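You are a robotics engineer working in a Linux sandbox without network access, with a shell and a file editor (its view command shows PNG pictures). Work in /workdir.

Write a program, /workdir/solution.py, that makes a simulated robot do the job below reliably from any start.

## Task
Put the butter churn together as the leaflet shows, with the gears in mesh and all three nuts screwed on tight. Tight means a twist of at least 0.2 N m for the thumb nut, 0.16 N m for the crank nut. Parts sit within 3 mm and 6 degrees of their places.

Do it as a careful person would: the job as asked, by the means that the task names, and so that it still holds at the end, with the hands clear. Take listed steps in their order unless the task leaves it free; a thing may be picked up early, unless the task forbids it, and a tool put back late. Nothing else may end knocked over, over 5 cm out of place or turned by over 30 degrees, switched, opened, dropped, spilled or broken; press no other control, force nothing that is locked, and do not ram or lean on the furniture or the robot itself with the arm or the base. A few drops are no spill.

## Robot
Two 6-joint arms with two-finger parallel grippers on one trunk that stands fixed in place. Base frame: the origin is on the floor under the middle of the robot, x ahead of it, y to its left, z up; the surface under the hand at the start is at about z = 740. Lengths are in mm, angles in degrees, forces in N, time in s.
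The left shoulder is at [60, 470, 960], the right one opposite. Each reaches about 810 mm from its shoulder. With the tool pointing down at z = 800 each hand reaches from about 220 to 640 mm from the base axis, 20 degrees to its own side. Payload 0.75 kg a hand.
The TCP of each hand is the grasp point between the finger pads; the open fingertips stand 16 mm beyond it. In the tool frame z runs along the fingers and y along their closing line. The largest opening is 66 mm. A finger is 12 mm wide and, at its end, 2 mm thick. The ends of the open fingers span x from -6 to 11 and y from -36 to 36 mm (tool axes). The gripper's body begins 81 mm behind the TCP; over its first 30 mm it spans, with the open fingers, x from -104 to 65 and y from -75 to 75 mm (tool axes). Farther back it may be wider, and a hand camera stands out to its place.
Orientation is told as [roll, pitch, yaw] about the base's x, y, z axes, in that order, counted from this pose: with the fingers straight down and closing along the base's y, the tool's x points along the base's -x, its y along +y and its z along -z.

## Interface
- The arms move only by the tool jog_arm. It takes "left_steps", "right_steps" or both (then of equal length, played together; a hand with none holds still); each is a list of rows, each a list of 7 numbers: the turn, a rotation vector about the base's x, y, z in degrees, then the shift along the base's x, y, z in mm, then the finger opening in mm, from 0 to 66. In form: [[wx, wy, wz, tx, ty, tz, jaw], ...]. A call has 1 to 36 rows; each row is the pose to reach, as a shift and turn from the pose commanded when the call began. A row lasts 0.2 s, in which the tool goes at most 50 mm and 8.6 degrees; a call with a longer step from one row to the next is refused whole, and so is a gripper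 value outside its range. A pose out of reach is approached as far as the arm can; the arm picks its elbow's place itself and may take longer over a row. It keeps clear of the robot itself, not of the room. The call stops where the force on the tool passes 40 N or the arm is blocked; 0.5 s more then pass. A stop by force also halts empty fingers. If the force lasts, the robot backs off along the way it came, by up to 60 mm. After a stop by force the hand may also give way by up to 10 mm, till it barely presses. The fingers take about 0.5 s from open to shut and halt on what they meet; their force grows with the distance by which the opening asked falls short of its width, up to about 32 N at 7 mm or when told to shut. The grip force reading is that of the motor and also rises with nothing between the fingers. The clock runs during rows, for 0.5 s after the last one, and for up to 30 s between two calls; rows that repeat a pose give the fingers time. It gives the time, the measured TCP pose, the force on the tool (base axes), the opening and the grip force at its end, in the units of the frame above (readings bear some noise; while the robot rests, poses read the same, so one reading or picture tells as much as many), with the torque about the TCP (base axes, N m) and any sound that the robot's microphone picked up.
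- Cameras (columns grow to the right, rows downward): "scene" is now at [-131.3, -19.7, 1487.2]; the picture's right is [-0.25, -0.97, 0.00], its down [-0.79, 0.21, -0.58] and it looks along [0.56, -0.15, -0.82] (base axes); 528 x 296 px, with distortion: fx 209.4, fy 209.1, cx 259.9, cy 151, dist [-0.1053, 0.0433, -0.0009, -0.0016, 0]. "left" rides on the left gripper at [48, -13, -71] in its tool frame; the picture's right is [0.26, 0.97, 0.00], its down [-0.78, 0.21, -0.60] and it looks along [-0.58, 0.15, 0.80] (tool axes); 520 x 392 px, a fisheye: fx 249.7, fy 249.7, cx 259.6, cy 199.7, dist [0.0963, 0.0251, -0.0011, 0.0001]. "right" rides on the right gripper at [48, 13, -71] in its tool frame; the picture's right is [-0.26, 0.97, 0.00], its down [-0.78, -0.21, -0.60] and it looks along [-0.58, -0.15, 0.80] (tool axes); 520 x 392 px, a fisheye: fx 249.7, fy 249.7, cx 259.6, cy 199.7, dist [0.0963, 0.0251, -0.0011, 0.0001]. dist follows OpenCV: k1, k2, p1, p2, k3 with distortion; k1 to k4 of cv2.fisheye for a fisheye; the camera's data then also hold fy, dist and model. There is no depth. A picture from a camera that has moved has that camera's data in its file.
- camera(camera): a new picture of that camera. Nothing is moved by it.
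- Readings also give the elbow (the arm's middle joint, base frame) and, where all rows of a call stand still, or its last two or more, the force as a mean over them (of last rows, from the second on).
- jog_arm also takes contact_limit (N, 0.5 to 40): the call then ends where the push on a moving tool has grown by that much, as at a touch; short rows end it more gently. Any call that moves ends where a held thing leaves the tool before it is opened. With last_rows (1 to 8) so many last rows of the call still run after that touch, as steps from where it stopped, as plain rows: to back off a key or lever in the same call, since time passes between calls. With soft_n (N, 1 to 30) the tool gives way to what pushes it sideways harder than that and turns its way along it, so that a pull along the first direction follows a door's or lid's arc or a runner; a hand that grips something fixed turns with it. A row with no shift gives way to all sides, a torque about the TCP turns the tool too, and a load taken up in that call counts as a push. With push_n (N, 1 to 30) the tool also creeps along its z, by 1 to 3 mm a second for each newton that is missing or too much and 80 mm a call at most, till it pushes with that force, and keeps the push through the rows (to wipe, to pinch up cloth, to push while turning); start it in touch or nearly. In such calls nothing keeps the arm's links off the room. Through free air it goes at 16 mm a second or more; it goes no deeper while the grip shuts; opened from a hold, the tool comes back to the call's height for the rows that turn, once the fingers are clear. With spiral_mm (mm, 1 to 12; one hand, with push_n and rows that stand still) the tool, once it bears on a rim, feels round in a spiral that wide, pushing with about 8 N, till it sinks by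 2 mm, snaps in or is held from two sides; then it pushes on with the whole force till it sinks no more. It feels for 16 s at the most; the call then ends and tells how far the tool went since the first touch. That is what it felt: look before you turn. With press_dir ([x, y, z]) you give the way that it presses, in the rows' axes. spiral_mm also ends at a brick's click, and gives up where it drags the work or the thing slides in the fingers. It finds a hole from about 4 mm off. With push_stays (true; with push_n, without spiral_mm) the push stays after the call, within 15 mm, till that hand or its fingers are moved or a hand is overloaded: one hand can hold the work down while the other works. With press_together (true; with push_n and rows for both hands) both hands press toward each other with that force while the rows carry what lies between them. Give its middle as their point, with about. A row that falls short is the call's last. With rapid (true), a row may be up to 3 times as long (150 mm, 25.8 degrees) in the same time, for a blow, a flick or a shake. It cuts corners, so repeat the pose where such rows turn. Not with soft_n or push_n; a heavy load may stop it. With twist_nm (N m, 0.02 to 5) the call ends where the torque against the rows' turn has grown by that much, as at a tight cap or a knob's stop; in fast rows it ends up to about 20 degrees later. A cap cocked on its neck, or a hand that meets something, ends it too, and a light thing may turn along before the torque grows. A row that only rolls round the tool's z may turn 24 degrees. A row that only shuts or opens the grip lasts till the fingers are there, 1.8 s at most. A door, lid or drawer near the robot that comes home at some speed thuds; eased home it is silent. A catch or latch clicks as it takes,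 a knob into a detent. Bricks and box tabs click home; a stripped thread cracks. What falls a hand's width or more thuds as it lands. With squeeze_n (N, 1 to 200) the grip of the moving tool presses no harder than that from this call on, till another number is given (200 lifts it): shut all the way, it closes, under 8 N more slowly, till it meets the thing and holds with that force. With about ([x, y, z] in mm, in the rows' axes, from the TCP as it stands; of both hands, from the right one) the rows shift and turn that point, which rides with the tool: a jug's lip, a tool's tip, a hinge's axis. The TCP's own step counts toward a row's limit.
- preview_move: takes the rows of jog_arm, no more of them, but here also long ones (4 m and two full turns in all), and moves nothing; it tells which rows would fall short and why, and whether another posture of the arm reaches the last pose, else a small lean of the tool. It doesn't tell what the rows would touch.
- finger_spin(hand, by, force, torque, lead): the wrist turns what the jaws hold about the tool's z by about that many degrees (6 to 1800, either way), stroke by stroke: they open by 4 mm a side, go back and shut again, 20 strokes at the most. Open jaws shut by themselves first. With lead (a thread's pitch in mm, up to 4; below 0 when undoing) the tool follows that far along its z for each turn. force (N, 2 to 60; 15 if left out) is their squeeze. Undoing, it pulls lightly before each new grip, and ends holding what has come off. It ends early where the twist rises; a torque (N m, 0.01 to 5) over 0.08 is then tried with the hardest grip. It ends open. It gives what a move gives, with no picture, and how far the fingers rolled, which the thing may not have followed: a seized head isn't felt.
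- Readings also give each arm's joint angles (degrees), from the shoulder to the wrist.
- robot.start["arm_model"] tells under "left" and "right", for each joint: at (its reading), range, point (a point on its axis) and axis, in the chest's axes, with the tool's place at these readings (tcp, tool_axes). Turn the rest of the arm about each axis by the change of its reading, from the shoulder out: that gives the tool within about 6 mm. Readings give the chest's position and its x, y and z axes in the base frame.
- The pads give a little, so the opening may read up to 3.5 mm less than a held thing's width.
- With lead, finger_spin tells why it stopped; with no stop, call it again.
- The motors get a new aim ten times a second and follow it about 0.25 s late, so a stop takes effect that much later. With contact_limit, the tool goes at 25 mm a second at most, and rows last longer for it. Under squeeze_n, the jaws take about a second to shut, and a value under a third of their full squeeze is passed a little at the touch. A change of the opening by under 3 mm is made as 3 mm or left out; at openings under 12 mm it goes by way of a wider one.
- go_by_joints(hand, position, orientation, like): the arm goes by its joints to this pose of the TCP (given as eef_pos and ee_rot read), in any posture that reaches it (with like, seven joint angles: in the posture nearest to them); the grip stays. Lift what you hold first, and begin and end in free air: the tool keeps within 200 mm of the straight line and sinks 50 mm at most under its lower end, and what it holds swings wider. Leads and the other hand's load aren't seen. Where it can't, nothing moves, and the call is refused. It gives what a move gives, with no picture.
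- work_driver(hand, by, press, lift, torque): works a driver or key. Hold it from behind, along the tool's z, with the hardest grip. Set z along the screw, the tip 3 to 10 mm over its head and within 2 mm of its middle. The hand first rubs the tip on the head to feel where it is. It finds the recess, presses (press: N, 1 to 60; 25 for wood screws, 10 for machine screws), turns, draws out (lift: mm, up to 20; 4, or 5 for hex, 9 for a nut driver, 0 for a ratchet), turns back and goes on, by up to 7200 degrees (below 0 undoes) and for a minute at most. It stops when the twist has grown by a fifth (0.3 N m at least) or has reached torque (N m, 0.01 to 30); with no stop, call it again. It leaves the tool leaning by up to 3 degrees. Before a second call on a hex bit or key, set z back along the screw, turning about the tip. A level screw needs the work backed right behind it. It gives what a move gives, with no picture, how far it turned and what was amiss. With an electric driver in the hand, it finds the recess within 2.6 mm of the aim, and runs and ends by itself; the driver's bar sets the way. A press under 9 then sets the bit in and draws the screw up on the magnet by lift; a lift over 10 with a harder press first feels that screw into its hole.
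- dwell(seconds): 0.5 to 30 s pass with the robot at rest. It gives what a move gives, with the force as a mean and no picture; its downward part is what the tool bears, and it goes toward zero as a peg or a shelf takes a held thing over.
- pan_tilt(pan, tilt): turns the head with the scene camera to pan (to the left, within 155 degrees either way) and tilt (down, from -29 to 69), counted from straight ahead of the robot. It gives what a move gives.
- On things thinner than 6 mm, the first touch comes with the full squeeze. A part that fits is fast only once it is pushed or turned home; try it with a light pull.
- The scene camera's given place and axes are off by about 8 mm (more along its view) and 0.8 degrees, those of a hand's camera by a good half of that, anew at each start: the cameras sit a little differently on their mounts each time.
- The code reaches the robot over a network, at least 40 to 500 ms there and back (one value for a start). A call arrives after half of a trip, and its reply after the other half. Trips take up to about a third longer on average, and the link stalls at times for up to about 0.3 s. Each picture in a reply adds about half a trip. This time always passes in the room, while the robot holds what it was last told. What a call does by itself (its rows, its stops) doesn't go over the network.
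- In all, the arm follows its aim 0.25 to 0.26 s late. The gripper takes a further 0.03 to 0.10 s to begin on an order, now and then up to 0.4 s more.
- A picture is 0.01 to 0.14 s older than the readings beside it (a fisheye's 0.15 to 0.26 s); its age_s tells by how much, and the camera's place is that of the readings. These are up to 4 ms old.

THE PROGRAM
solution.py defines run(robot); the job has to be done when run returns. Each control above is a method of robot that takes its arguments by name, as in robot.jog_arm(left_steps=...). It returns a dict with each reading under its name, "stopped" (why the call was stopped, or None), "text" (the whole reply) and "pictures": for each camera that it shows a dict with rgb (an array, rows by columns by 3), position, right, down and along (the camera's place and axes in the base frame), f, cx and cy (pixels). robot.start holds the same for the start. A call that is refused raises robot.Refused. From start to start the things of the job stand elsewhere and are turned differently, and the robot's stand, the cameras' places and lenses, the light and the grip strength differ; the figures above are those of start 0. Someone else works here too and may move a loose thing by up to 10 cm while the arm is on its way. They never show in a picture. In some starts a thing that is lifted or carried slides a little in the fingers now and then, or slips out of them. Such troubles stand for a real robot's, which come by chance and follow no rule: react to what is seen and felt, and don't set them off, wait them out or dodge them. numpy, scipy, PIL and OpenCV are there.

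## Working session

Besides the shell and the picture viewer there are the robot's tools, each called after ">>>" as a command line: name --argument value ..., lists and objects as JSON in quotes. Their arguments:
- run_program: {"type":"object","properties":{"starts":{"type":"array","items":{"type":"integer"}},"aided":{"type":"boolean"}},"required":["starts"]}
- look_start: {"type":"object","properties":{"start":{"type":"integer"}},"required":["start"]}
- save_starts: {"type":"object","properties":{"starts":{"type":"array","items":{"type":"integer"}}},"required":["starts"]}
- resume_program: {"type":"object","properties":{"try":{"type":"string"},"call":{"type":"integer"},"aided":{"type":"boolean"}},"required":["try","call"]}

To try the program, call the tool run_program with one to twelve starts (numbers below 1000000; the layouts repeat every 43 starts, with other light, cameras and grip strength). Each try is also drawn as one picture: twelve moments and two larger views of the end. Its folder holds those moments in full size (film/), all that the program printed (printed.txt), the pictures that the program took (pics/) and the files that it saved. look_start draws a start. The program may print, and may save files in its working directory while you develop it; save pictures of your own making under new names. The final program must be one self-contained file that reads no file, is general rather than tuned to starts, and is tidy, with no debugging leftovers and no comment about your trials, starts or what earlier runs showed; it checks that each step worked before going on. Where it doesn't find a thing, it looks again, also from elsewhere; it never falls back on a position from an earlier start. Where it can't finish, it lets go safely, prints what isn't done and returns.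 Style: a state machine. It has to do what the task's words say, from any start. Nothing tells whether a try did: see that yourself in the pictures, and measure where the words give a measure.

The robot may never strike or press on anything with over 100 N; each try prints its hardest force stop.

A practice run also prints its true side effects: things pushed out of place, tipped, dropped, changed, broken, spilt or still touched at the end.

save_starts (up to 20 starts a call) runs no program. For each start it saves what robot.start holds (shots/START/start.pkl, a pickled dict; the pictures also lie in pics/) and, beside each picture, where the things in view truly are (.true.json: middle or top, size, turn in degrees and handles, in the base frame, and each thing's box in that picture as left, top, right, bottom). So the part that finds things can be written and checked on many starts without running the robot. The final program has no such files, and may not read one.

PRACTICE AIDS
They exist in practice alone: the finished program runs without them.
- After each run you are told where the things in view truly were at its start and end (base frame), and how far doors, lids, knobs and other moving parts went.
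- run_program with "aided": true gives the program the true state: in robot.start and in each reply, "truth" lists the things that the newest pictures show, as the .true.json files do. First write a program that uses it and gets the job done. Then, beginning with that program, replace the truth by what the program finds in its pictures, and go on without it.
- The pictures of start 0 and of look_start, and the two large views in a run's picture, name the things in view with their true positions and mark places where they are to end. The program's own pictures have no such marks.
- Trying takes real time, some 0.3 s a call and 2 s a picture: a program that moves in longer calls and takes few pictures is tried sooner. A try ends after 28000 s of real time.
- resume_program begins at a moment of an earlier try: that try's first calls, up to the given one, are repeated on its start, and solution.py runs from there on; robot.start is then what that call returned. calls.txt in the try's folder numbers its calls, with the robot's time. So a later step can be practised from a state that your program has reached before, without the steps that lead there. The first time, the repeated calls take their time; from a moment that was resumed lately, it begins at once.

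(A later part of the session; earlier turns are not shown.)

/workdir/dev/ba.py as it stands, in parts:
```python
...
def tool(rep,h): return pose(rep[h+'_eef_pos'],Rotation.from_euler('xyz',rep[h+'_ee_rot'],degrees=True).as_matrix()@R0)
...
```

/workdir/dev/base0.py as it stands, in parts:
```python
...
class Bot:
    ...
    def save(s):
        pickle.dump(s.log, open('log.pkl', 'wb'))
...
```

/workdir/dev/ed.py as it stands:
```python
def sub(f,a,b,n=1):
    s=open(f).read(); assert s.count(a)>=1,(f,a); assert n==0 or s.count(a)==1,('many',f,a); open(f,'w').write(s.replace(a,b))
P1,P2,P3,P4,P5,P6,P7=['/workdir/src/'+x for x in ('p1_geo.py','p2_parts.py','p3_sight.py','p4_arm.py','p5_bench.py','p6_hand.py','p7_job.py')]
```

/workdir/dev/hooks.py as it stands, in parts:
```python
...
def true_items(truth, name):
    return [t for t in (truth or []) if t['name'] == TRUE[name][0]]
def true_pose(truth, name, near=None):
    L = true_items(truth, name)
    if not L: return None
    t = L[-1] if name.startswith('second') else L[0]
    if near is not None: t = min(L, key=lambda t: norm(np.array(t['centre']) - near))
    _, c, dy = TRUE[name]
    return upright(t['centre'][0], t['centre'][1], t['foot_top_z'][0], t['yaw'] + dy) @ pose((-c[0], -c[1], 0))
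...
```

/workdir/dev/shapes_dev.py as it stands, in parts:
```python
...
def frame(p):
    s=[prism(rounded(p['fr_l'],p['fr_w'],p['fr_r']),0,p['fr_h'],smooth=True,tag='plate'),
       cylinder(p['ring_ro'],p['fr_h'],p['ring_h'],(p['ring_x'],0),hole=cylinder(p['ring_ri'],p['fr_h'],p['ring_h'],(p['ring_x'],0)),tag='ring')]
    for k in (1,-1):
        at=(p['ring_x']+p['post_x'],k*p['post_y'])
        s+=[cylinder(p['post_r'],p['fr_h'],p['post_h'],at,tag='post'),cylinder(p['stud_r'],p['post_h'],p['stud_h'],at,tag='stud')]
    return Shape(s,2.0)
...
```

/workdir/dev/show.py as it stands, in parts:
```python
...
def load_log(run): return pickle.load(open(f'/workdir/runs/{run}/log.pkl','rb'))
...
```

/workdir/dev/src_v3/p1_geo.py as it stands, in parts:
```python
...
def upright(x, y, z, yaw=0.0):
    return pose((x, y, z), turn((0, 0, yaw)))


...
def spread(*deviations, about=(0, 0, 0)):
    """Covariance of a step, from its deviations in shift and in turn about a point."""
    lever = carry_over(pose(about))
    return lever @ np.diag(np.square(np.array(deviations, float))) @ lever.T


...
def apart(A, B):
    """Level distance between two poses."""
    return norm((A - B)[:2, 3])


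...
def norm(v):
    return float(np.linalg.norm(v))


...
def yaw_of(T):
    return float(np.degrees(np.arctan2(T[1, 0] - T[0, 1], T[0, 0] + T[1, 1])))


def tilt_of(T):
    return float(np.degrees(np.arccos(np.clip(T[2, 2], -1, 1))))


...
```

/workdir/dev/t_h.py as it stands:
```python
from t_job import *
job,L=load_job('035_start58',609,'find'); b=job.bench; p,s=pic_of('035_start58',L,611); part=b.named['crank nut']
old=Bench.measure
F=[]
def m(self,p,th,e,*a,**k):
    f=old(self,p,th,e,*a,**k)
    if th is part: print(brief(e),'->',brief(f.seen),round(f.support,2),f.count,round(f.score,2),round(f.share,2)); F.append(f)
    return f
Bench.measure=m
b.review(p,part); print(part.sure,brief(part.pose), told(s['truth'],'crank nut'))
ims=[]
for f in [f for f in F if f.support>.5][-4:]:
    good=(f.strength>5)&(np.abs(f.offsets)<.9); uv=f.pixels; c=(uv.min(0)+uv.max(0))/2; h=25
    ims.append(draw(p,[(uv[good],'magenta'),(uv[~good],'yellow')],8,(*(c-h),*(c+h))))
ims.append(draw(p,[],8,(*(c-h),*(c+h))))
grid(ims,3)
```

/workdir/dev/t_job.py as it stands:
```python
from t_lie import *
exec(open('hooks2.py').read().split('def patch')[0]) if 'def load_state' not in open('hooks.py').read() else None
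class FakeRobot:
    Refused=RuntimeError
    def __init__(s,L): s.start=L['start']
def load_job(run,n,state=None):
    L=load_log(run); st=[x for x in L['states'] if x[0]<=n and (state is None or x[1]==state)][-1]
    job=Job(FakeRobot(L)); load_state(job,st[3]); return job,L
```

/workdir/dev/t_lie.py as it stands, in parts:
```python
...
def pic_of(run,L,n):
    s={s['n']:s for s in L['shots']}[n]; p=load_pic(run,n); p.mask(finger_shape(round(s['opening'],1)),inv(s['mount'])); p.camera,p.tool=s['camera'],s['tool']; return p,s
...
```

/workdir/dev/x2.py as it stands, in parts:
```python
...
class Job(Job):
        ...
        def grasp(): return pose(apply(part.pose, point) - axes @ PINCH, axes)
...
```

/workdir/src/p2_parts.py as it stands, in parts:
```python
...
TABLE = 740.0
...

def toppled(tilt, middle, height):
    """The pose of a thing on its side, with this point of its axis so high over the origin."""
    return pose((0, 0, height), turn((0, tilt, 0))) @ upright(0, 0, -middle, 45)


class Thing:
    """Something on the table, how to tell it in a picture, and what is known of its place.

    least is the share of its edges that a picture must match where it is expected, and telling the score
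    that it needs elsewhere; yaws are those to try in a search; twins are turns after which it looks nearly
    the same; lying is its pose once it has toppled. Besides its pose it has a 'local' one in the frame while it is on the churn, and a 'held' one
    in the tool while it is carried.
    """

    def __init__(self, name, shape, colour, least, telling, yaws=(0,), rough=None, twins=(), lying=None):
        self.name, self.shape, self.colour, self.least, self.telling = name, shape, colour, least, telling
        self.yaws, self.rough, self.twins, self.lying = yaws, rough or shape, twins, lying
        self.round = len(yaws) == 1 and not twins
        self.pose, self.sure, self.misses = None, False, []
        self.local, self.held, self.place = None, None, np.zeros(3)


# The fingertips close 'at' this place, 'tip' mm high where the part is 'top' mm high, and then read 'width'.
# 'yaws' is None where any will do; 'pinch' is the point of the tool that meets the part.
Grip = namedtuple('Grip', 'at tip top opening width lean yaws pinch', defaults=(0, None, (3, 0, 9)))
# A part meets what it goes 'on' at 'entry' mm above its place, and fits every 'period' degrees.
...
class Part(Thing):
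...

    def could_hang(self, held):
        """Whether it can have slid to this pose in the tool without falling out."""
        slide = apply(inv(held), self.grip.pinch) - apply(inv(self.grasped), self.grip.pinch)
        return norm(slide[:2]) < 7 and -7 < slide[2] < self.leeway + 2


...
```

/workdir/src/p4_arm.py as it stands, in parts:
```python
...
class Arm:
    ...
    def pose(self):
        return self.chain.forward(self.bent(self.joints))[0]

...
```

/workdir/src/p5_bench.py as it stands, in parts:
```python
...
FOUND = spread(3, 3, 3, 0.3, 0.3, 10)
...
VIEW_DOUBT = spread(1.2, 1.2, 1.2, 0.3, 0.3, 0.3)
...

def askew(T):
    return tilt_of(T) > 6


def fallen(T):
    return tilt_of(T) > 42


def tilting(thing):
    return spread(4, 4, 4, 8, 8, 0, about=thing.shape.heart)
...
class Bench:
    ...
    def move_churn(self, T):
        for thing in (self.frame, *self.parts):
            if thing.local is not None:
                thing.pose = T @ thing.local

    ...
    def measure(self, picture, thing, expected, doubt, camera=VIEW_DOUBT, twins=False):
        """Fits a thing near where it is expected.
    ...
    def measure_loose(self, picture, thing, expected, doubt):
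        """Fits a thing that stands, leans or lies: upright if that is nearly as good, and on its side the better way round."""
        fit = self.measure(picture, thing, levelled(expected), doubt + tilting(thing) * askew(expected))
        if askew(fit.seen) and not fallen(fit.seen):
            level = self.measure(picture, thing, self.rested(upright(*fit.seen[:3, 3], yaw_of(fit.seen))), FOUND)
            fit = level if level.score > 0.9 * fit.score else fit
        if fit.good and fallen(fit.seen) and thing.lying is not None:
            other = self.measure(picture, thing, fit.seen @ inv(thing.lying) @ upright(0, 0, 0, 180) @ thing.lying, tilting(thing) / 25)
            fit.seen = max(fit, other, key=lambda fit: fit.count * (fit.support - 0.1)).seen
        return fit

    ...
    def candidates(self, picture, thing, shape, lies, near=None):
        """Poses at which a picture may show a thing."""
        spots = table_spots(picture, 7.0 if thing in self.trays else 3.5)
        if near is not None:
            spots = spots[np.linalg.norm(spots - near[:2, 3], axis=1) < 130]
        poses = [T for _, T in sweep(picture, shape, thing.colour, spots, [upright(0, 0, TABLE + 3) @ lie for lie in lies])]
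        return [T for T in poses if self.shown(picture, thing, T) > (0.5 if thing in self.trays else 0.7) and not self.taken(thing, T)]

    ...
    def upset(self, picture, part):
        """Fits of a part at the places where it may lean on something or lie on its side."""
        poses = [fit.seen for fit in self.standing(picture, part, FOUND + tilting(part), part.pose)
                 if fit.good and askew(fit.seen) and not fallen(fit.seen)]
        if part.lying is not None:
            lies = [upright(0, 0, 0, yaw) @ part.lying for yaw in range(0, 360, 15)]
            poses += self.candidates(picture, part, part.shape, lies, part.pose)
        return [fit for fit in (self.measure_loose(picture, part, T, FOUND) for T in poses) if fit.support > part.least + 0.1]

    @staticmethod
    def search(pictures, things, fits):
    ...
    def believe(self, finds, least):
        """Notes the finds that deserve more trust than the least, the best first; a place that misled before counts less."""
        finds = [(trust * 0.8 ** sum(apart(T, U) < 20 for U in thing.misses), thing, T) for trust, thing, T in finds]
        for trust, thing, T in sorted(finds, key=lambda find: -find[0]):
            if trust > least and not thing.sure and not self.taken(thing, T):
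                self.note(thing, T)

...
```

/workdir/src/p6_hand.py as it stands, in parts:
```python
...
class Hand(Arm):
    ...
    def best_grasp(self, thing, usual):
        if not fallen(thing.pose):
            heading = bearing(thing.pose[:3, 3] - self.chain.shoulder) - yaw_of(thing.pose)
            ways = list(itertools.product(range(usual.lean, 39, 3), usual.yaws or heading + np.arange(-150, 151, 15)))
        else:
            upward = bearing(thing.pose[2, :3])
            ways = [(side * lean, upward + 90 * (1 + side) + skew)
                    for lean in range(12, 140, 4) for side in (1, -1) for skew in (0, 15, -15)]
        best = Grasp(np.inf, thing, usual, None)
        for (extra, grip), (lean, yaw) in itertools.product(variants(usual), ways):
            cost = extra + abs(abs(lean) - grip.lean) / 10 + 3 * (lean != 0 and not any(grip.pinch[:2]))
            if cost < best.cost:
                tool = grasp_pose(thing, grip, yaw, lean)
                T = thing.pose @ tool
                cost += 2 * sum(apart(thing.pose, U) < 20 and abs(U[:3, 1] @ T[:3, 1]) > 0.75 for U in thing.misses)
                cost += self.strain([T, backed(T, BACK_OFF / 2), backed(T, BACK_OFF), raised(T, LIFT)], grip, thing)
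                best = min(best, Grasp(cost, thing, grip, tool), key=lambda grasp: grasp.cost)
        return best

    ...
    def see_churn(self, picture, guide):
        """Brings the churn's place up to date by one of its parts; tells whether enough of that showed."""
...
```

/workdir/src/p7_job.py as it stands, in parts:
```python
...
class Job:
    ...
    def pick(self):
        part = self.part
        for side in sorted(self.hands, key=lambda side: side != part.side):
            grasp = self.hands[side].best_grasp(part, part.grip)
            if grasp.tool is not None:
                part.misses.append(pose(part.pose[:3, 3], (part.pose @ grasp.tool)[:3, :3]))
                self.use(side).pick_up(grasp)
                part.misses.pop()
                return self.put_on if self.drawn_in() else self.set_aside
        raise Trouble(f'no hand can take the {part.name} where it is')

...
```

View /workdir/pics/m.png

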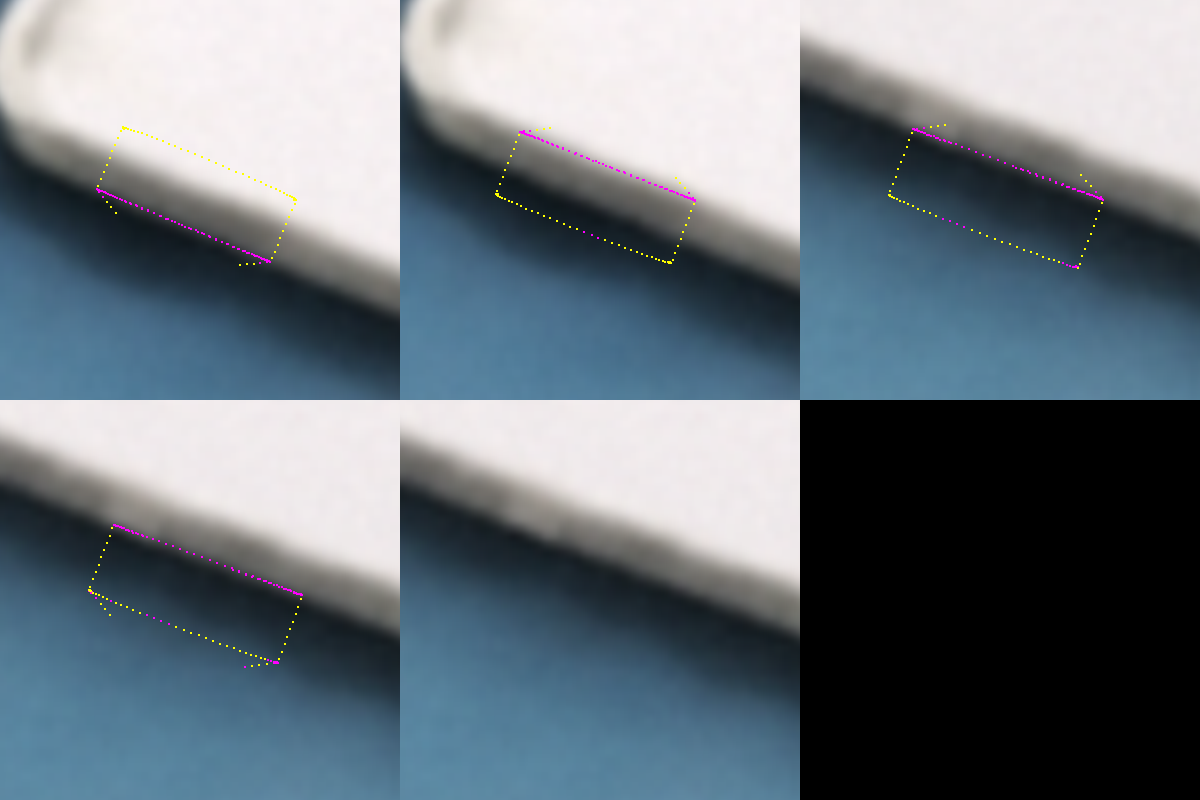

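```bash
cd /workdir/dev; cat > e1.py <<'EOF'
from ed import *
sub(P5, '''            fit = level if level.score > 0.9 * fit.score else fit
''', '''            fit = level if level.score > 0.9 * min(fit.score, thing.telling) else fit
''')
sub(P5, '''        if part.lying is not None:
            lies = [upright(0, 0, 0, yaw) @ part.lying for yaw in range(0, 360, 15)]
            poses += self.candidates(picture, part, part.shape, lies, part.pose)
        return [fit for fit in (self.measure_loose(picture, part, T, FOUND) for T in poses) if fit.support > part.least + 0.1]
''', '''        if part.lying is not None:
            lies = [upright(0, 0, 0, yaw) @ part.lying for yaw in range(0, 360, 15)]
            poses += self.candidates(picture, part, part.shape, lies, part.pose)
        fits = [self.measure_loose(picture, part, T, FOUND) for T in poses]
        return [fit for fit in fits if fit.support > part.least + 0.1 and part.could_rest(fit.seen)]
''')
sub(P2, '''    def could_hang(self, held):''', '''    def could_rest(self, T):
        """Whether it can stay so: on its foot, leaning on something, or on its side."""
        return not fallen(T) or self.lying is not None and abs(tilt_of(T) - tilt_of(self.lying)) < 14

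    def could_hang(self, held):''')
sub(P5, '''def askew(T):
    return tilt_of(T) > 6


def fallen(T):
    return tilt_of(T) > 42


''', '')
sub(P2, '''def toppled(tilt''', '''def askew(T):
    return tilt_of(T) > 6


def fallen(T):
    return tilt_of(T) > 42


def toppled(tilt''')
EOF
python3 e1.py; python3 mk.py dev; python3 t_h.py | tail -1; cat mk.py; cat ../src/p1_geo.py | head -90
```

```text
2274 lines
True (267.4,-210.1,740.0 yaw 0.5 tilt 0.0) [([269.0, -205.0], [740.0, 758.0], -51.0, 0)]
# usage: mk.py final | mk.py dev [stop-expression] [run:call[:state]]
import sys, glob, pickle, base64, zlib, numpy as np
s='\n\n'.join(open(f).read() for f in sorted(glob.glob('/workdir/src/p[1-9]*.py')))
if sys.argv[1]=='dev':
    res=''; stop=sys.argv[2] if len(sys.argv)>2 else ''
    if len(sys.argv)>3:
        run,n,*st=sys.argv[3].split(':'); L=pickle.load(open(f'/workdir/runs/{run}/log.pkl','rb'))
        n,state,part,blob=[x for x in L['states'] if x[0]==int(n) and (not st or x[1]==st[0])][0]
        res=base64.b64encode(zlib.compress(pickle.dumps(dict(start=L['start'],n=n,state=state,blob=blob)))).decode(); print('resume',run,'at call',n,state,part)
    s+=f'\nEXTRA_STATES=[]\nRESUME={res!r}\nSTOP={"(lambda job, state: "+stop+")" if stop else None}\n'+open('/workdir/dev/hooks.py').read()+open('/workdir/dev/hooks2.py').read()
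import os
if os.environ.get('EXP'): s+=open(os.environ['EXP']).read()
compile(s,'solution.py','exec'); open('/workdir/solution.py','w').write(s); print(len(s.split('\n')),'lines')
import functools
import itertools
from collections import Counter, namedtuple

import cv2
import numpy as np
from scipy.ndimage import maximum_filter1d
from scipy.spatial.transform import Rotation

UP = np.array([0.0, 0.0, 1.0])


# ---------------------------------------------------------------- poses

def turn(vector):
    """Rotation matrix of a rotation vector in degrees."""
    return cv2.Rodrigues(np.radians(np.asarray(vector, float)))[0]


def turn_of(matrix):
    return Rotation.from_matrix(matrix).as_rotvec(degrees=True)


def pose(place=(0, 0, 0), axes=None):
    T = np.eye(4)
    T[:3, 3] = place
    if axes is not None:
        T[:3, :3] = axes
    return T


def upright(x, y, z, yaw=0.0):
    return pose((x, y, z), turn((0, 0, yaw)))


def nudge(step):
    """Small pose from three shifts and three turns."""
    return pose(step[:3], turn(step[3:]))


def step_of(T):
    return np.r_[T[:3, 3], turn_of(T[:3, :3])]


def inv(T):
    return pose(-T[:3, :3].T @ T[:3, 3], T[:3, :3].T)


def apply(T, points):
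    return np.asarray(points, float) @ T[:3, :3].T + T[:3, 3]


def carry_over(T):
    """Matrix that restates a small step, given in the axes of T, in the outer axes."""
    R = T[:3, :3]
    return np.block([[R, np.radians(np.cross(T[:3, 3], R.T).T)], [np.zeros((3, 3)), R]])


def spread(*deviations, about=(0, 0, 0)):
    """Covariance of a step, from its deviations in shift and in turn about a point."""
    lever = carry_over(pose(about))
    return lever @ np.diag(np.square(np.array(deviations, float))) @ lever.T


def shifted(T, shift):
    return pose(T[:3, 3] + np.asarray(shift, float), T[:3, :3])


def between(A, B, share):
    swing = turn_of(B[:3, :3] @ A[:3, :3].T)
    return pose(A[:3, 3] + share * (B - A)[:3, 3], turn(share * swing) @ A[:3, :3])


def apart(A, B):
    """Level distance between two poses."""
    return norm((A - B)[:2, 3])


def unit(v):
    return v / np.linalg.norm(v, axis=-1, keepdims=True)


def norm(v):
    return float(np.linalg.norm(v))


def wrap(angle, period=360.0):
    return (angle + period / 2) % period - period / 2
```

```bash
cd /workdir/dev; cat > e1.py <<'EOF'
from ed import *
sub(P5, '''        finds = [(trust * 0.8 ** sum(apart(T, U) < 20 for U in thing.misses), thing, T) for trust, thing, T in finds]
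''', '''        finds = [(trust * 0.8 ** len(thing.missed_at(T)), thing, T) for trust, thing, T in finds]
''')
sub(P6, '''sum(apart(thing.pose, U) < 20 and abs(U[:3, 1] @ T[:3, 1]) > 0.75 for U in thing.misses)''', '''sum(abs(U[:3, 1] @ T[:3, 1]) > 0.75 for U in thing.missed_at(thing.pose))''')
sub(P7, "part.misses.append(pose(part.pose[:3, 3], (part.pose @ grasp.tool)[:3, :3]))", "part.misses.append((part.pose, part.pose @ grasp.tool))")
sub(P2, '''        self.local, self.held, self.place = None, None, np.zeros(3)
''', '''        self.local, self.held, self.place = None, None, np.zeros(3)

    def missed_at(self, T):
        """The tool's poses in the grasps that failed while it seemed to lie like this."""
        return [tool for U, tool in self.misses if apart(T, U) < 20 and fallen(T) == fallen(U)]
''')
sub(P2, '''    the same; lying is its pose once it has toppled. Besides its pose it has a 'local' one in the frame while it is on the churn, and a 'held' one
    in the tool while it is carried.''', '''    the same; lying is its pose once it has toppled. Besides its pose it has a 'local' one in the frame
    while it is on the churn, and a 'held' one in the tool while it is carried.''')
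EOF
python3 e1.py; python3 mk.py dev "job.setbacks[job.part]>=5"; cd ../runs; for r in 035_start52 035_start56; do awk '/put_on lid/{f=1} /inspect lid/{f=0} f' $r/out.txt | cut -c1-130 | head -40; done
```

```text
2278 lines
== 214 put_on lid t=468.6 real=1118
  seat (2.0,-1.8,106.0 yaw -43.0 tilt 0.0) held [ -5.9  -0.1 -31.    1.    9.4  11.2]
  217 see lid* 0.57/130/1.13 by [ 0.   0.1  0.   0.5  0.  -0.1] err [2.3 1.2 2.5]
  217 see frame 0.81/43/1.50 by [-0.3  0.   0.  -0.1  0.1 -0.3] err [3.8 0.4 0. ] 0.5
  219 see lid* 0.60/130/1.19 by [ 0.   0.1  0.   0.5  0.1 -0.1] err [2.1 2.2 2.8]
  219 see frame 0.59/159/1.59 by [-0.6 -0.5  1.4 -0.   0.2 -0. ] err [ 3.4 -0.1  1.4] 0.8
  222 see lid* 0.61/130/1.16 by [ 0.   0.1  0.   0.4  0.  -0.1] err [2.7 1.1 3.7]
  222 see frame 0.69/61/1.36 by [-0.4 -0.2  2.   0.2 -0.1  0. ] err [ 3.  -0.2  2. ] 0.8
  225 see lid* 0.60/130/1.16 by [ 0.   0.2  0.   0.4  0.  -0.1] err [2.4 1.8 3.7]
  225 see frame 0.72/78/1.44 by [-0.6 -0.1  2.9  0.2  0.  -0. ] err [ 2.9 -0.1  2.9] 0.7
  226 dip [  0.5   1.  -13.3] gap [ -1.1   1.1 -51.1  -0.4  -0.2  -0. ] F [-1.  2.  1.] []
  227 see lid* 0.58/130/1.14 by [ 0.   0.1 -0.   0.4  0.  -0.1] err [3.  1.7 3.5]
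  227 see frame 0.68/88/1.36 by [-0.9 -0.7  5.1 -0.1  0.2 -0.1] err [ 2.4 -0.6  5.1] 0.7
  228 peck [-0.9  0.9 -0. ] gap [  0.4  -0.8 -52.1  -0.5  -0.5  -0. ] F [-1.  2.  2.] []
  229 peck [ 0.3 -0.6 -0. ] gap [  0.6  -1.6 -47.7  -1.1  -0.8   0. ] F [-4. 10. -2.] []
  230 slide  gap [  0.9  -2.3 -34.8  -1.1  -0.7  -0.1] F [ 1. -1.  2.] []
  231 slide  gap [  0.8  -2.  -23.8  -0.8  -0.6  -0.1] F [ 1. -0.  2.] []
  232 slide  gap [  0.6  -1.7 -13.4  -0.7  -0.5  -0.1] F [-0. -1.  2.] []
  233 peck [ 0.5 -1.3 -0. ] gap [  0.9  -2.6 -13.1  -0.3  -0.3  -0.1] F [-1.  2.  1.] []
  234 dip [  0.  -0. -12.] gap [ 0.5  0.  -6.4 -0.1 -0.4 -0.2] F [-2.  3.  2.] []
  235 see lid* 0.65/111/1.21 by [ 0.   0.1 -0.   0.4  0.1 -0.1] err [2.4 0.8 3.7]
  235 see frame 0.90/109/1.95 by [-0.9 -0.5  3.   0.1  0.  -0.1] err [ 2.4 -0.4  3. ] 0.7
  236 peck [ 0.7  0.5 -0. ] gap [-0.4  0.4 -8.3  0.  -0.2 -0.1] F [-1.  2.  2.] []
  237 peck [-1.1  0.2 -0. ] gap [ 0.7 -0.6 -7.9 -0.  -0.5  0.1] F [-1.  1.  1.] []
  238 peck [ 1.4 -1.  -0. ] gap [-0.9  0.3 -9.3  0.3 -0.1  0.1] F [ 1. -0.  2.] []
  239 see lid* 0.63/115/1.17 by [ 0.1  0.2 -0.   0.2 -0.1 -0. ] err [2.8 1.4 3.7]
  239 see frame 0.86/117/1.87 by [-0.6 -0.2  2.9  0.1 -0.  -0.3] err [ 2.8 -0.2  2.9] 0.5
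  240 peck [-1.   1.4 -0. ] gap [ 0.1 -2.2 -5.7 -0.2 -0.5  0.1] F [-3.  6.  1.] []
  241 peck [-0.5 -2.9 -0. ] gap [-0.5  3.  -7.2  0.9 -0.4 -0.1] F [-4.  7.  1.] []
  242 peck [ 0.9  2.9 -0. ] gap [ 0.4 -1.9 -4.5 -0.3 -0.6  0.1] F [-4.  8. -0.] []
  243 dip [ 0.  -0.  -8.5] gap [-0.7 -0.7 -1.3 -0.3 -0.4  0.1] F [ 2. -6.  9.] []
== 194 put_on lid t=360.0 real=1126
  seat (1.5,-1.5,106.0 yaw -48.6 tilt 0.0) held [ -5.4  -0.1 -29.3   1.2   8.4  11.2]
  197 see lid* 0.67/143/1.28 by [-0.1  0.1  0.2  0.2  0.1 -0.1] err [ 0.8 -0.3  2.3]
  197 see frame 0.72/120/1.68 by [-0.2 -0.5  1.3  0.3 -0.2  0.4] err [ 0.8 -1.5  1.3] 1.0
  199 see lid* 0.67/144/1.27 by [-0.1  0.1  0.   0.3  0.2 -0.1] err [-0.  -0.4  2.3]
  199 see frame 0.63/168/1.54 by [ 5.3  2.1  1.3  0.2  0.2 -5.1] err [6.7 0.4 1.3] -4.5
  202 see lid* 0.71/143/1.35 by [-0.1  0.1  0.1  0.3  0.3 -0.1] err [ 0.2 -0.6  2.1]
  202 see frame 0.67/128/1.58 by [-5.9 -0.8 -2.1  0.   0.2  3.2] err [ 0.7  1.  -2.1] -1.4
  205 see lid* 0.70/143/1.33 by [-0.1  0.1  0.2  0.2  0.2 -0. ] err [ 0.3 -0.1  3.1]
  205 see frame 0.69/126/1.60 by [-5.9 -2.7  1.4  0.4 -0.2  5. ] err [ 0.3 -0.9  1.4] 0.5
  206 dip [  0.1  -0.7 -12. ] gap [ -1.1   2.3 -53.2   0.2  -0.3  -0.1] F [-4. 11.  3.] []
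  207 see lid* 0.62/143/1.22 by [-0.2  0.   0.2  0.1  0.5 -0. ] err [ 0.3 -0.   2.5]
  207 see frame 0.72/145/1.73 by [-5.5 -1.5 -0.1  0.4 -0.3  4. ] err [ 1.   0.2 -0.1] -0.5
  208 peck [-5.9  1.7 -0. ] gap [ -1.3  -0.5 -50.9  -0.8  -2.6   3.8] F [-3.  2.  2.] []
  209 peck [-1.  -0.4 -0. ] gap [ -0.2  -0.7 -48.7  -1.   -3.    3.8] F [-3.  4.  1.] []
  210 peck [-0.2 -0.5 -0. ] gap [ -0.1   0.8 -49.3  -0.6  -2.9   3.7] F [-2.  4.  1.] []
  211 see lid* 0.69/144/1.35 by [-0.3 -0.   0.2  0.1  0.6 -0. ] err [0.  0.3 5.2] tilt 3
  211 see frame 0.69/144/1.67 by [-0.4 -0.5 -0.5  0.2 -0.1  0.1] err [ 0.5 -0.2 -0.5] -0.3
  212 peck [ 0.2  1.  -0. ] gap [ -0.8  -0.3 -50.   -1.2  -2.7   4. ] F [-2.  5.  1.] []
  213 peck [-1.4 -0.4 -0. ] gap [  1.    0.1 -51.   -0.9  -3.    3.9] F [-1.  4. -0.] []
  214 peck [ 1.6 -0.5 -0. ] gap [ -0.2  -1.9 -49.1  -1.3  -2.7   3.9] F [-3.  8. -0.] []
  215 see lid* 0.71/144/1.36 by [-0.2 -0.   0.2  0.1  0.6  0. ] err [-0.1 -0.1  5.6] tilt 3
  215 see frame 0.71/137/1.73 by [ 1.6 -0.  -1.3  0.1 -0.2  0.8] err [ 2.1 -0.4 -1.3] 0.5
  216 peck [ 0.8 -0.6 -0. ] gap [  0.4   0.1 -48.8  -1.   -2.6   4.7] F [-3.  8. -1.] []
  217 peck [-0.3 -1.  -0. ] gap [  0.1   1.9 -50.7  -0.4  -2.5   4.6] F [-2.  4. -0.] []
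  218 peck [ 1.4  2.  -0. ] gap [ -1.   -0.5 -51.7  -0.9  -2.2   4.8] F [-2.  3. -1.] []
  219 see lid* 0.71/143/1.35 by [-0.3 -0.   0.2  0.1  0.6 -0. ] err [0.3 0.2 5.4] tilt 3
  219 see frame 0.68/138/1.63 by [-0.7 -0.1  0.3  0.3 -0.1  0.6] err [ 1.4 -0.4  0.3] 1.1
  220 peck [-2.6 -0.1 -0. ] gap [  1.1  -1.  -49.1  -0.9  -2.8   5.4] F [-1.  3.  1.] []
  221 peck [ 1.5 -2.2 -0. ] gap [  0.3   0.3 -47.6  -0.7  -2.7   5.4] F [-5. 12. -3.] []
  222 slide  gap [ -0.2   0.8 -34.8  -0.7  -2.6   5.2] F [ 1. -1.  1.] []
  223 slide  gap [ -0.5   1.1 -22.5  -0.7  -2.6   5.1] F [ 0. -1.  2.] []
  224 slide  gap [-0.4  0.4 -8.9 -0.8 -2.6  5. ] F [-1.  2.  1.] []
  225 dip [ -0.   0. -12.] gap [-0.7  0.4 -2.8 -0.8 -2.6  5.1] F [-2.  2.  7.] []
```

```bash
cd /workdir/dev; rm -f ../pics/m.png; python3 show.py 035_start56 3 520 197 199 202; cp ../pics/m.png ../pics/m1.png;  python3 show.py 035_start52 3 520 217 219 225; python3 -c "
from PIL import Image
a,b=Image.open('../pics/m1.png'),Image.open('../pics/m.png'); c=Image.new('RGB',(a.width,a.height*2)); c.paste(a,(0,0)); c.paste(b,(0,a.height)); c.save('../pics/m.png')"
```

```text
(no output)
```

View /workdir/pics/m.png

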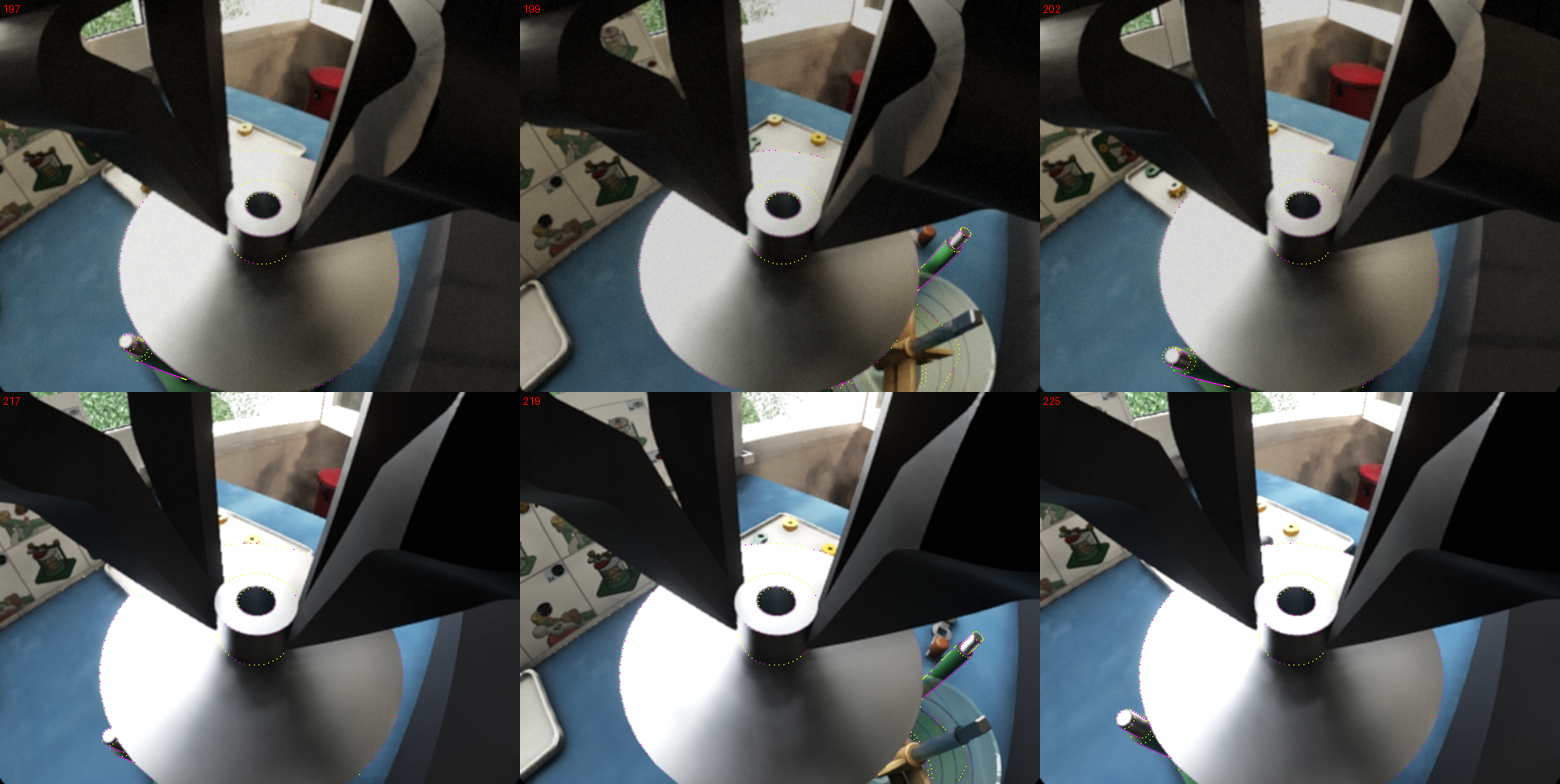

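```bash
cd /workdir/dev; cat > t_lid.py <<'EOF'
from t_job import *
import glob, copy
name=sys.argv[1]
STEADY=spread(1.5,1.5,0.8,0.2,0.2,0.4)
def A(h,p):
    return h.see_churn(p,'frame')
def mk(doubt,minshare,view=VIEW_DOUBT):
    def B(h,p):
        g=h.bench.frame; e=upright(*g.pose[:2,3],TABLE,yaw_of(g.pose))
        f=h.bench.measure(p,g,e,doubt,view)
        if f.good and f.share>minshare: h.bench.move_churn(f.seen); return True
    return B
S={'none':lambda h,p:None,'now':A,'steady':mk(STEADY,0),'steady.1':mk(STEADY,.1),'tight':mk(spread(1,1,.5,.1,.1,.3),0,VIEW_DOUBT/4)}
R={k:[] for k in S}
for run in sorted(os.path.basename(d) for d in glob.glob('../runs/03[1-5]_start*')):
    try: L=load_log(run)
    except Exception: continue
    st=[i for i,x in enumerate(L['states']) if x[1]=='put_on' and x[2]==name]
    if not st or st[0]+1>=len(L['states']): continue
    n0,n1=L['states'][st[0]][0],L['states'][st[0]+1][0]
    shots=[s for s in L['shots'] if n0<s['n']<n1]
    dips=[e['n'] for e in L['log']]
    shots=shots[:4 if run>='035' and name=='lid' else 3]
    if len(shots)<3: continue
    try: P=[pic_of(run,L,s['n'])[0] for s in shots]
    except Exception as e: continue
    s=shots[-1]; lf=[f for nm,_,f in s['fits'] if nm==name]
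    TL,TF=true_pose(s['truth'],name),true_pose([t for z in L['shots'] if z['n']<=s['n'] for t in true_items(z['truth'],'frame')][-1:],'frame')
    if not lf or TL is None: continue
    el=(lf[0]['seen']-TL)[:3,3]; row=[]
    for k,f in S.items():
        job,_=load_job(run,n0,'put_on'); h=job.hand
        for p in P:
            h.cargo.pose=p.tool@h.cargo.held; f(h,p)
        e=(job.bench.frame.pose-TF)[:3,3]-el; R[k].append(e); row.append(f'{k} {np.round(e,1)}')
    print(run,' '.join(row),flush=True)
for k,v in R.items():
    v=np.array(v); d=np.linalg.norm(v[:,:2],axis=1); print(k,'mean',v.mean(0).round(2),'sd',v.std(0).round(2),'rms',np.sqrt((d**2).mean()).round(2),'max',d.max().round(1))
EOF
timeout 580 python3 t_lid.py lid | tail -32 | cut -c1-150
```

```text
031_start16 none [-0.2 -0.2 -2.6] now [ 0.6  0.3 -3.2] steady [ 0.4  0.  -2.6] steady.1 [ 0.4  0.  -2.6] tight [ 0.2 -0.4 -1.8]
031_start17 none [ 2.  -0.7 -0.9] now [ 2.1 -1.  -2.3] steady [ 2.1 -1.1 -2.3] steady.1 [ 2.1 -1.1 -2.3] tight [ 2.  -1.1 -2.6]
031_start18 none [ 0.4 -1.  -2.7] now [ 0.6 -0.8 -1.9] steady [ 0.6 -0.9 -1.9] steady.1 [ 0.6 -0.9 -1.9] tight [ 0.6 -0.9 -2.2]
031_start19 none [-0.1 -1.2 -3.3] now [-0.3 -2.7 -2.3] steady [-0.1 -2.3 -2.9] steady.1 [-0.1 -2.3 -2.9] tight [-0.  -2.1 -3.3]
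031_start43 none [-0.6 -0.6 -3. ] now [ 0.1  0.4 -4.8] steady [ 0.4  0.  -4.5] steady.1 [ 0.4  0.  -4.5] tight [ 0.6 -0.2 -3.7]
031_start44 none [ 1.9 -0.7 -3.2] now [ 1.8 -2.1 -2.3] steady [ 1.8 -1.2 -3. ] steady.1 [ 1.8 -1.2 -3. ] tight [ 1.8 -1.  -3.8]
031_start46 none [ 1.3 -1.9 -1.1] now [ 1.  -1.4 -1.8] steady [ 1.  -1.4 -1.9] steady.1 [ 1.  -1.4 -1.9] tight [ 1.  -1.6 -1.5]
031_start49 none [ 1.5 -0.7 -2.6] now [ 1.5 -0.2 -3. ] steady [ 1.4 -0.4 -2.7] steady.1 [ 1.4 -0.4 -2.7] tight [ 1.4 -0.7 -2.3]
031_start53 none [ 1.1 -0.5 -2.1] now [ 1.1  0.6 -4.7] steady [ 0.8  0.3 -4.4] steady.1 [ 0.8  0.3 -4.4] tight [ 0.8  0.3 -4.1]
034_start13 none [ 1.4 -1.4 -2.3] now [ 1.4 -1.1 -3. ] steady [ 1.3 -1.2 -2.7] steady.1 [ 1.3 -1.2 -2.7] tight [ 1.3 -1.4 -2.5]
034_start16 none [ 0.6  1.  -3.6] now [ 0.6  1.  -3.6] steady [ 1.1  0.7 -2.7] steady.1 [ 0.6  1.  -3.6] tight [ 1.   0.7 -2.6]
034_start19 none [ 1.5 -1.5 -3.1] now [ 2.8 -0.4 -2.5] steady [ 2.6 -0.6 -2.6] steady.1 [ 2.6 -0.6 -2.6] tight [ 2.4 -0.9 -2.9]
034_start46 none [ 1.1 -0.1 -1.4] now [ 1.1 -0.1 -1.4] steady [ 0.7  0.2 -2.3] steady.1 [ 1.1 -0.1 -1.4] tight [ 0.7  0.2 -2.3]
034_start47 none [ 1.6 -0.  -3.4] now [ 1.2 -0.5 -3. ] steady [ 1.2 -0.5 -3. ] steady.1 [ 1.2 -0.5 -3. ] tight [ 1.3 -0.4 -3.4]
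034_start48 none [ 1.3 -1.6 -1.8] now [ 1.3 -1.3 -3.1] steady [ 1.2 -1.4 -1.9] steady.1 [ 1.2 -1.4 -1.9] tight [ 1.2 -1.5 -1.7]
034_start55 none [ 1.6 -0.5 -3.2] now [ 2.8 -0.3 -2.6] steady [ 2.6 -0.3 -2.7] steady.1 [ 2.6 -0.3 -2.7] tight [ 2.4 -0.1 -3.2]
034_start7 none [ 1.5 -1.6 -2.6] now [ 1.1 -1.4 -2.8] steady [ 1.  -1.4 -2.9] steady.1 [ 1.  -1.4 -2.9] tight [ 1.  -1.5 -3. ]
035_start2 none [ 1.   0.5 -1.7] now [ 0.4  0.6 -2.4] steady [ 0.4  0.5 -2.4] steady.1 [ 0.4  0.5 -2.4] tight [ 0.7  0.4 -1. ]
035_start45 none [ 1.1 -0.8 -3. ] now [ 0.8 -2.1 -3.5] steady [ 1.4 -0.7 -3.7] steady.1 [ 1.4 -0.7 -3.7] tight [ 1.2 -0.8 -3.2]
035_start46 none [ 1.9 -0.1 -1.4] now [ 1.5 -0.1 -1.3] steady [ 1.5 -0.1 -1.4] steady.1 [ 1.5 -0.1 -1.4] tight [ 1.7 -0.1 -0.3]
035_start47 none [ 1.6 -0.3 -2.5] now [ 0.9 -0.5 -1.4] steady [ 0.9 -0.5 -1.4] steady.1 [ 0.9 -0.5 -1.4] tight [ 0.6 -0.7 -3.2]
035_start51 none [ 1.7 -1.6 -3.6] now [ 1.2 -1.9 -3.5] steady [ 1.2 -1.9 -3.4] steady.1 [ 1.2 -1.9 -3.4] tight [ 1.2 -1.8 -3.4]
035_start52 none [ 1.8 -1.5 -2.9] now [ 1.4 -1.6 -1.9] steady [ 0.7 -1.8 -1.2] steady.1 [ 0.8 -1.8 -1.3] tight [ 1.6 -1.4 -3. ]
035_start54 none [-0.  -1.  -3.2] now [ 1.7 -1.4 -1.4] steady [ 1.7  0.2 -4.2] steady.1 [ 1.7  0.2 -4.2] tight [ 1.4  0.  -3.5]
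035_start56 none [ 0.8 -0.9 -3.7] now [ 7.4  1.1 -1.1] steady [-0.4 -1.  -1.5] steady.1 [-0.4 -1.  -1.5] tight [ 0.7 -0.6 -3.4]
035_start57 none [ 1.4 -1.7 -1.8] now [ 1.4 -1.2 -2. ] steady [ 1.3 -1.4 -1.6] steady.1 [ 1.3 -1.4 -1.6] tight [ 1.3 -1.4 -1.7]
035_start58 none [ 2.3 -1.8 -1.6] now [ 2.1 -1.4 -2.6] steady [ 2.1 -1.5 -2.6] steady.1 [ 2.1 -1.5 -2.6] tight [ 2.  -1.6 -2.6]
none mean [ 1.17 -0.8  -2.59] sd [0.7  0.74 0.81] rms 1.75 max 3.0
now mean [ 1.42 -0.76 -2.64] sd [1.32 0.96 0.95] rms 2.29 max 7.5
steady mean [ 1.13 -0.75 -2.7 ] sd [0.69 0.77 0.93] rms 1.71 max 2.7
steady.1 mean [ 1.13 -0.75 -2.71] sd [0.69 0.78 0.96] rms 1.71 max 2.7
tight mean [ 1.19 -0.76 -2.8 ] sd [0.59 0.71 1.  ] rms 1.69 max 2.6
```

```bash
cd /workdir/runs; for r in 035_start52 035_start56 035_start58 035_start46 035_start2; do awk '/find lid/{f=1} /put_on lid/{f=0} f' $r/out.txt | grep "see lid" | cut -c1-130 | head -4;  awk '/inspect lid/{f=1} /aim bridge/{f=0} f' $r/out.txt | grep "see " | cut -c1-130 | head -3; done; cat > ../dev/t_sh.py <<'EOF'
from t_job import *
import glob
R={}
for run in sorted(os.path.basename(d) for d in glob.glob('../runs/035_start*')):
    L=load_log(run)
    for s in L['shots']:
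        st=[x for x in L['states'] if x[0]<s['n']][-1]
        for nm,_,f in s['fits']:
            if nm=='frame' and st[1]!='locate': R.setdefault((st[1],st[2]),[]).append(f['share'])
for k,v in R.items(): print(k,len(v),np.percentile(v,[0,10,50,90]).round(2))
EOF
cd ../dev; python3 t_sh.py
```

```text
  200 see lid 0.78/272/1.39 by [-0.7  1.2  4.7 -0.1 -0.4 -0. ] err [-0.9  2.5  4.7]
  202 see lid 0.76/255/1.40 by [ 0.5 -0.4  3.2 -0.  -0.5  0.2] err [-0.4  2.1  3.2]
  204 see lid 0.69/195/1.32 by [ 0.1  0.2 -0.5  0.  -0.4  0. ] err [-0.3  2.3  2.7]
  214 see lid* 0.57/131/1.14 by [ 0.6 -0.3 -0.5  0.  -0.2 -0. ] err [0.1 1.7 2.9]
  247 see frame 0.72/328/1.71 by [ 0.2  0.4  0.8 -0.   0.2 -0.1] err [3.7 0.3 0.8] 0.7
  247 see lid 0.85/219/1.52 by [-1.2 -0.5  2.4  0.5 -0.5  0. ] err [2.8 1.4 3.2]
  181 see lid 0.79/272/1.40 by [-0.4 -0.9  6.2 -0.1 -0.4 -0.1] err [ 0.6 -2.8  6.2]
  183 see lid 0.78/258/1.44 by [ 0.5  0.8  4.4 -0.1 -0.6 -0. ] err [ 1.2 -2.   4.4]
  185 see lid 0.76/220/1.43 by [-0.  -0.3 -0.5 -0.2 -0.6 -0. ] err [ 1.2 -2.3  3.9]
  194 see lid* 0.66/145/1.25 by [-0.4 -0.1 -0.1 -0.  -0.2 -0. ] err [ 0.7 -2.9  4.1]
  229 see frame 0.61/330/1.53 by [ 0.3 -0.4 -0.4  0.2 -0.2 -0.6] err [ 1.6 -0.8 -0.4] 0.5
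  229 see lid 0.79/202/1.43 by [-4.9 -2.4  2.7 -0.  -0.4 -0.1] err [ 0.3 -0.2  2.3]
  176 see lid 0.92/276/1.61 by [ 0.5 -1.2  4.3  0.1 -0.4 -0.1] err [-1.  -2.2  4.3]
  178 see lid 0.81/263/1.50 by [-0.5 -1.4  3.3  0.1 -0.4 -0.1] err [-1.5 -3.7  3.3]
  180 see lid 0.76/243/1.45 by [ 0.1 -0.5 -0.3 -0.  -0.4 -0. ] err [-1.4 -4.2  3. ]
  187 see lid* 0.68/182/1.25 by [ 1.2 -0.6 -0.1  0.5 -0.6 -0.2] err [-1.1 -3.7  3.1]
  203 see frame 0.77/393/1.83 by [-0.1 -0.5  1.1  0.  -0.   0.7] err [ 0.8 -3.8  1.1] 0.1
  203 see lid 0.88/239/1.62 by [-0.9  0.5  2.1  0.3 -0.4  0.1] err [-0.4 -2.9  3.1]
  174 see lid 0.84/273/1.50 by [-0.8  1.7  3.6 -0.  -0.  -0.1] err [ 1.8 -1.3  3.6]
  176 see lid 0.87/260/1.53 by [-0.2  0.2  3.   0.1 -0.2  0.6] err [ 1.7 -1.1  3. ]
  178 see lid 0.88/240/1.56 by [-0.3  0.1 -0.5  0.1 -0.3  0. ] err [ 1.4 -1.   2.4]
  190 see lid* 0.78/177/1.50 by [ 0.3 -0.2 -0.7  0.1 -0.3 -0.2] err [ 1.2 -0.4  2.5]
  208 see frame 0.74/373/1.81 by [ 0.2  0.1 -1.7  0.2  0.   0. ] err [ 3.3 -0.9 -1.7] 0.2
  208 see lid 0.87/230/1.54 by [-0.3 -0.8  2.2  0.3 -0.4 -0.1] err [ 1.5 -0.7  0.5]
  193 see lid 0.87/274/1.54 by [-1.1 -0.5  3.4 -0.2 -0.2  0.9] err [-3.5  6.5  3.4]
  195 see lid 0.90/263/1.65 by [ 0.   0.1  3.1 -0.1 -0.1  0.3] err [-3.5  6.5  3.1]
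  197 see lid 0.86/241/1.57 by [ 0.4  0.  -0.7 -0.2 -0.3 -0. ] err [-3.1  6.5  2.4]
  207 see lid* 0.76/176/1.47 by [ 0.7 -0.3  0.1  0.1 -0.3 -0. ] err [-3.4  7.2  2.8]
  227 see frame 0.73/377/1.83 by [ 0.3 -0.  -0.4  0.2  0.2  0. ] err [ 1.8  5.3 -0.4] 0.5
  227 see lid 0.85/235/1.54 by [-1.  -0.9  1.1  0.3 -0.4 -0. ] err [1.1 5.3 0.7]
('draw_in', None) 40 [0.61 0.63 0.66 0.74]
('put_on', 'jar') 32 [0.33 0.39 0.48 0.59]
('inspect', 'jar') 10 [0.59 0.71 0.83 0.87]
('aim', 'paddle') 10 [0.9  0.91 0.95 0.96]
('put_on', 'paddle') 39 [0.05 0.19 0.4  0.56]
('inspect', 'paddle') 10 [0.65 0.67 0.73 0.78]
('aim', 'lid') 10 [0.88 0.88 0.93 0.94]
('put_on', 'lid') 48 [0.07 0.15 0.24 0.44]
('inspect', 'lid') 10 [0.47 0.49 0.57 0.59]
('put_on', 'bridge') 32 [0.26 0.34 0.43 0.51]
('inspect', 'bridge') 10 [0.32 0.37 0.38 0.43]
('aim', 'first thumb nut') 10 [0.43 0.44 0.48 0.49]
('aim', 'second thumb nut') 16 [0.11 0.13 0.18 0.19]
('aim', 'small gear') 9 [0.13 0.14 0.22 0.25]
('aim', 'large gear') 10 [0.36 0.36 0.41 0.46]
('aim', 'crank') 9 [0.26 0.28 0.32 0.38]
('aim', 'crank nut') 14 [0.22 0.22 0.29 0.42]
```

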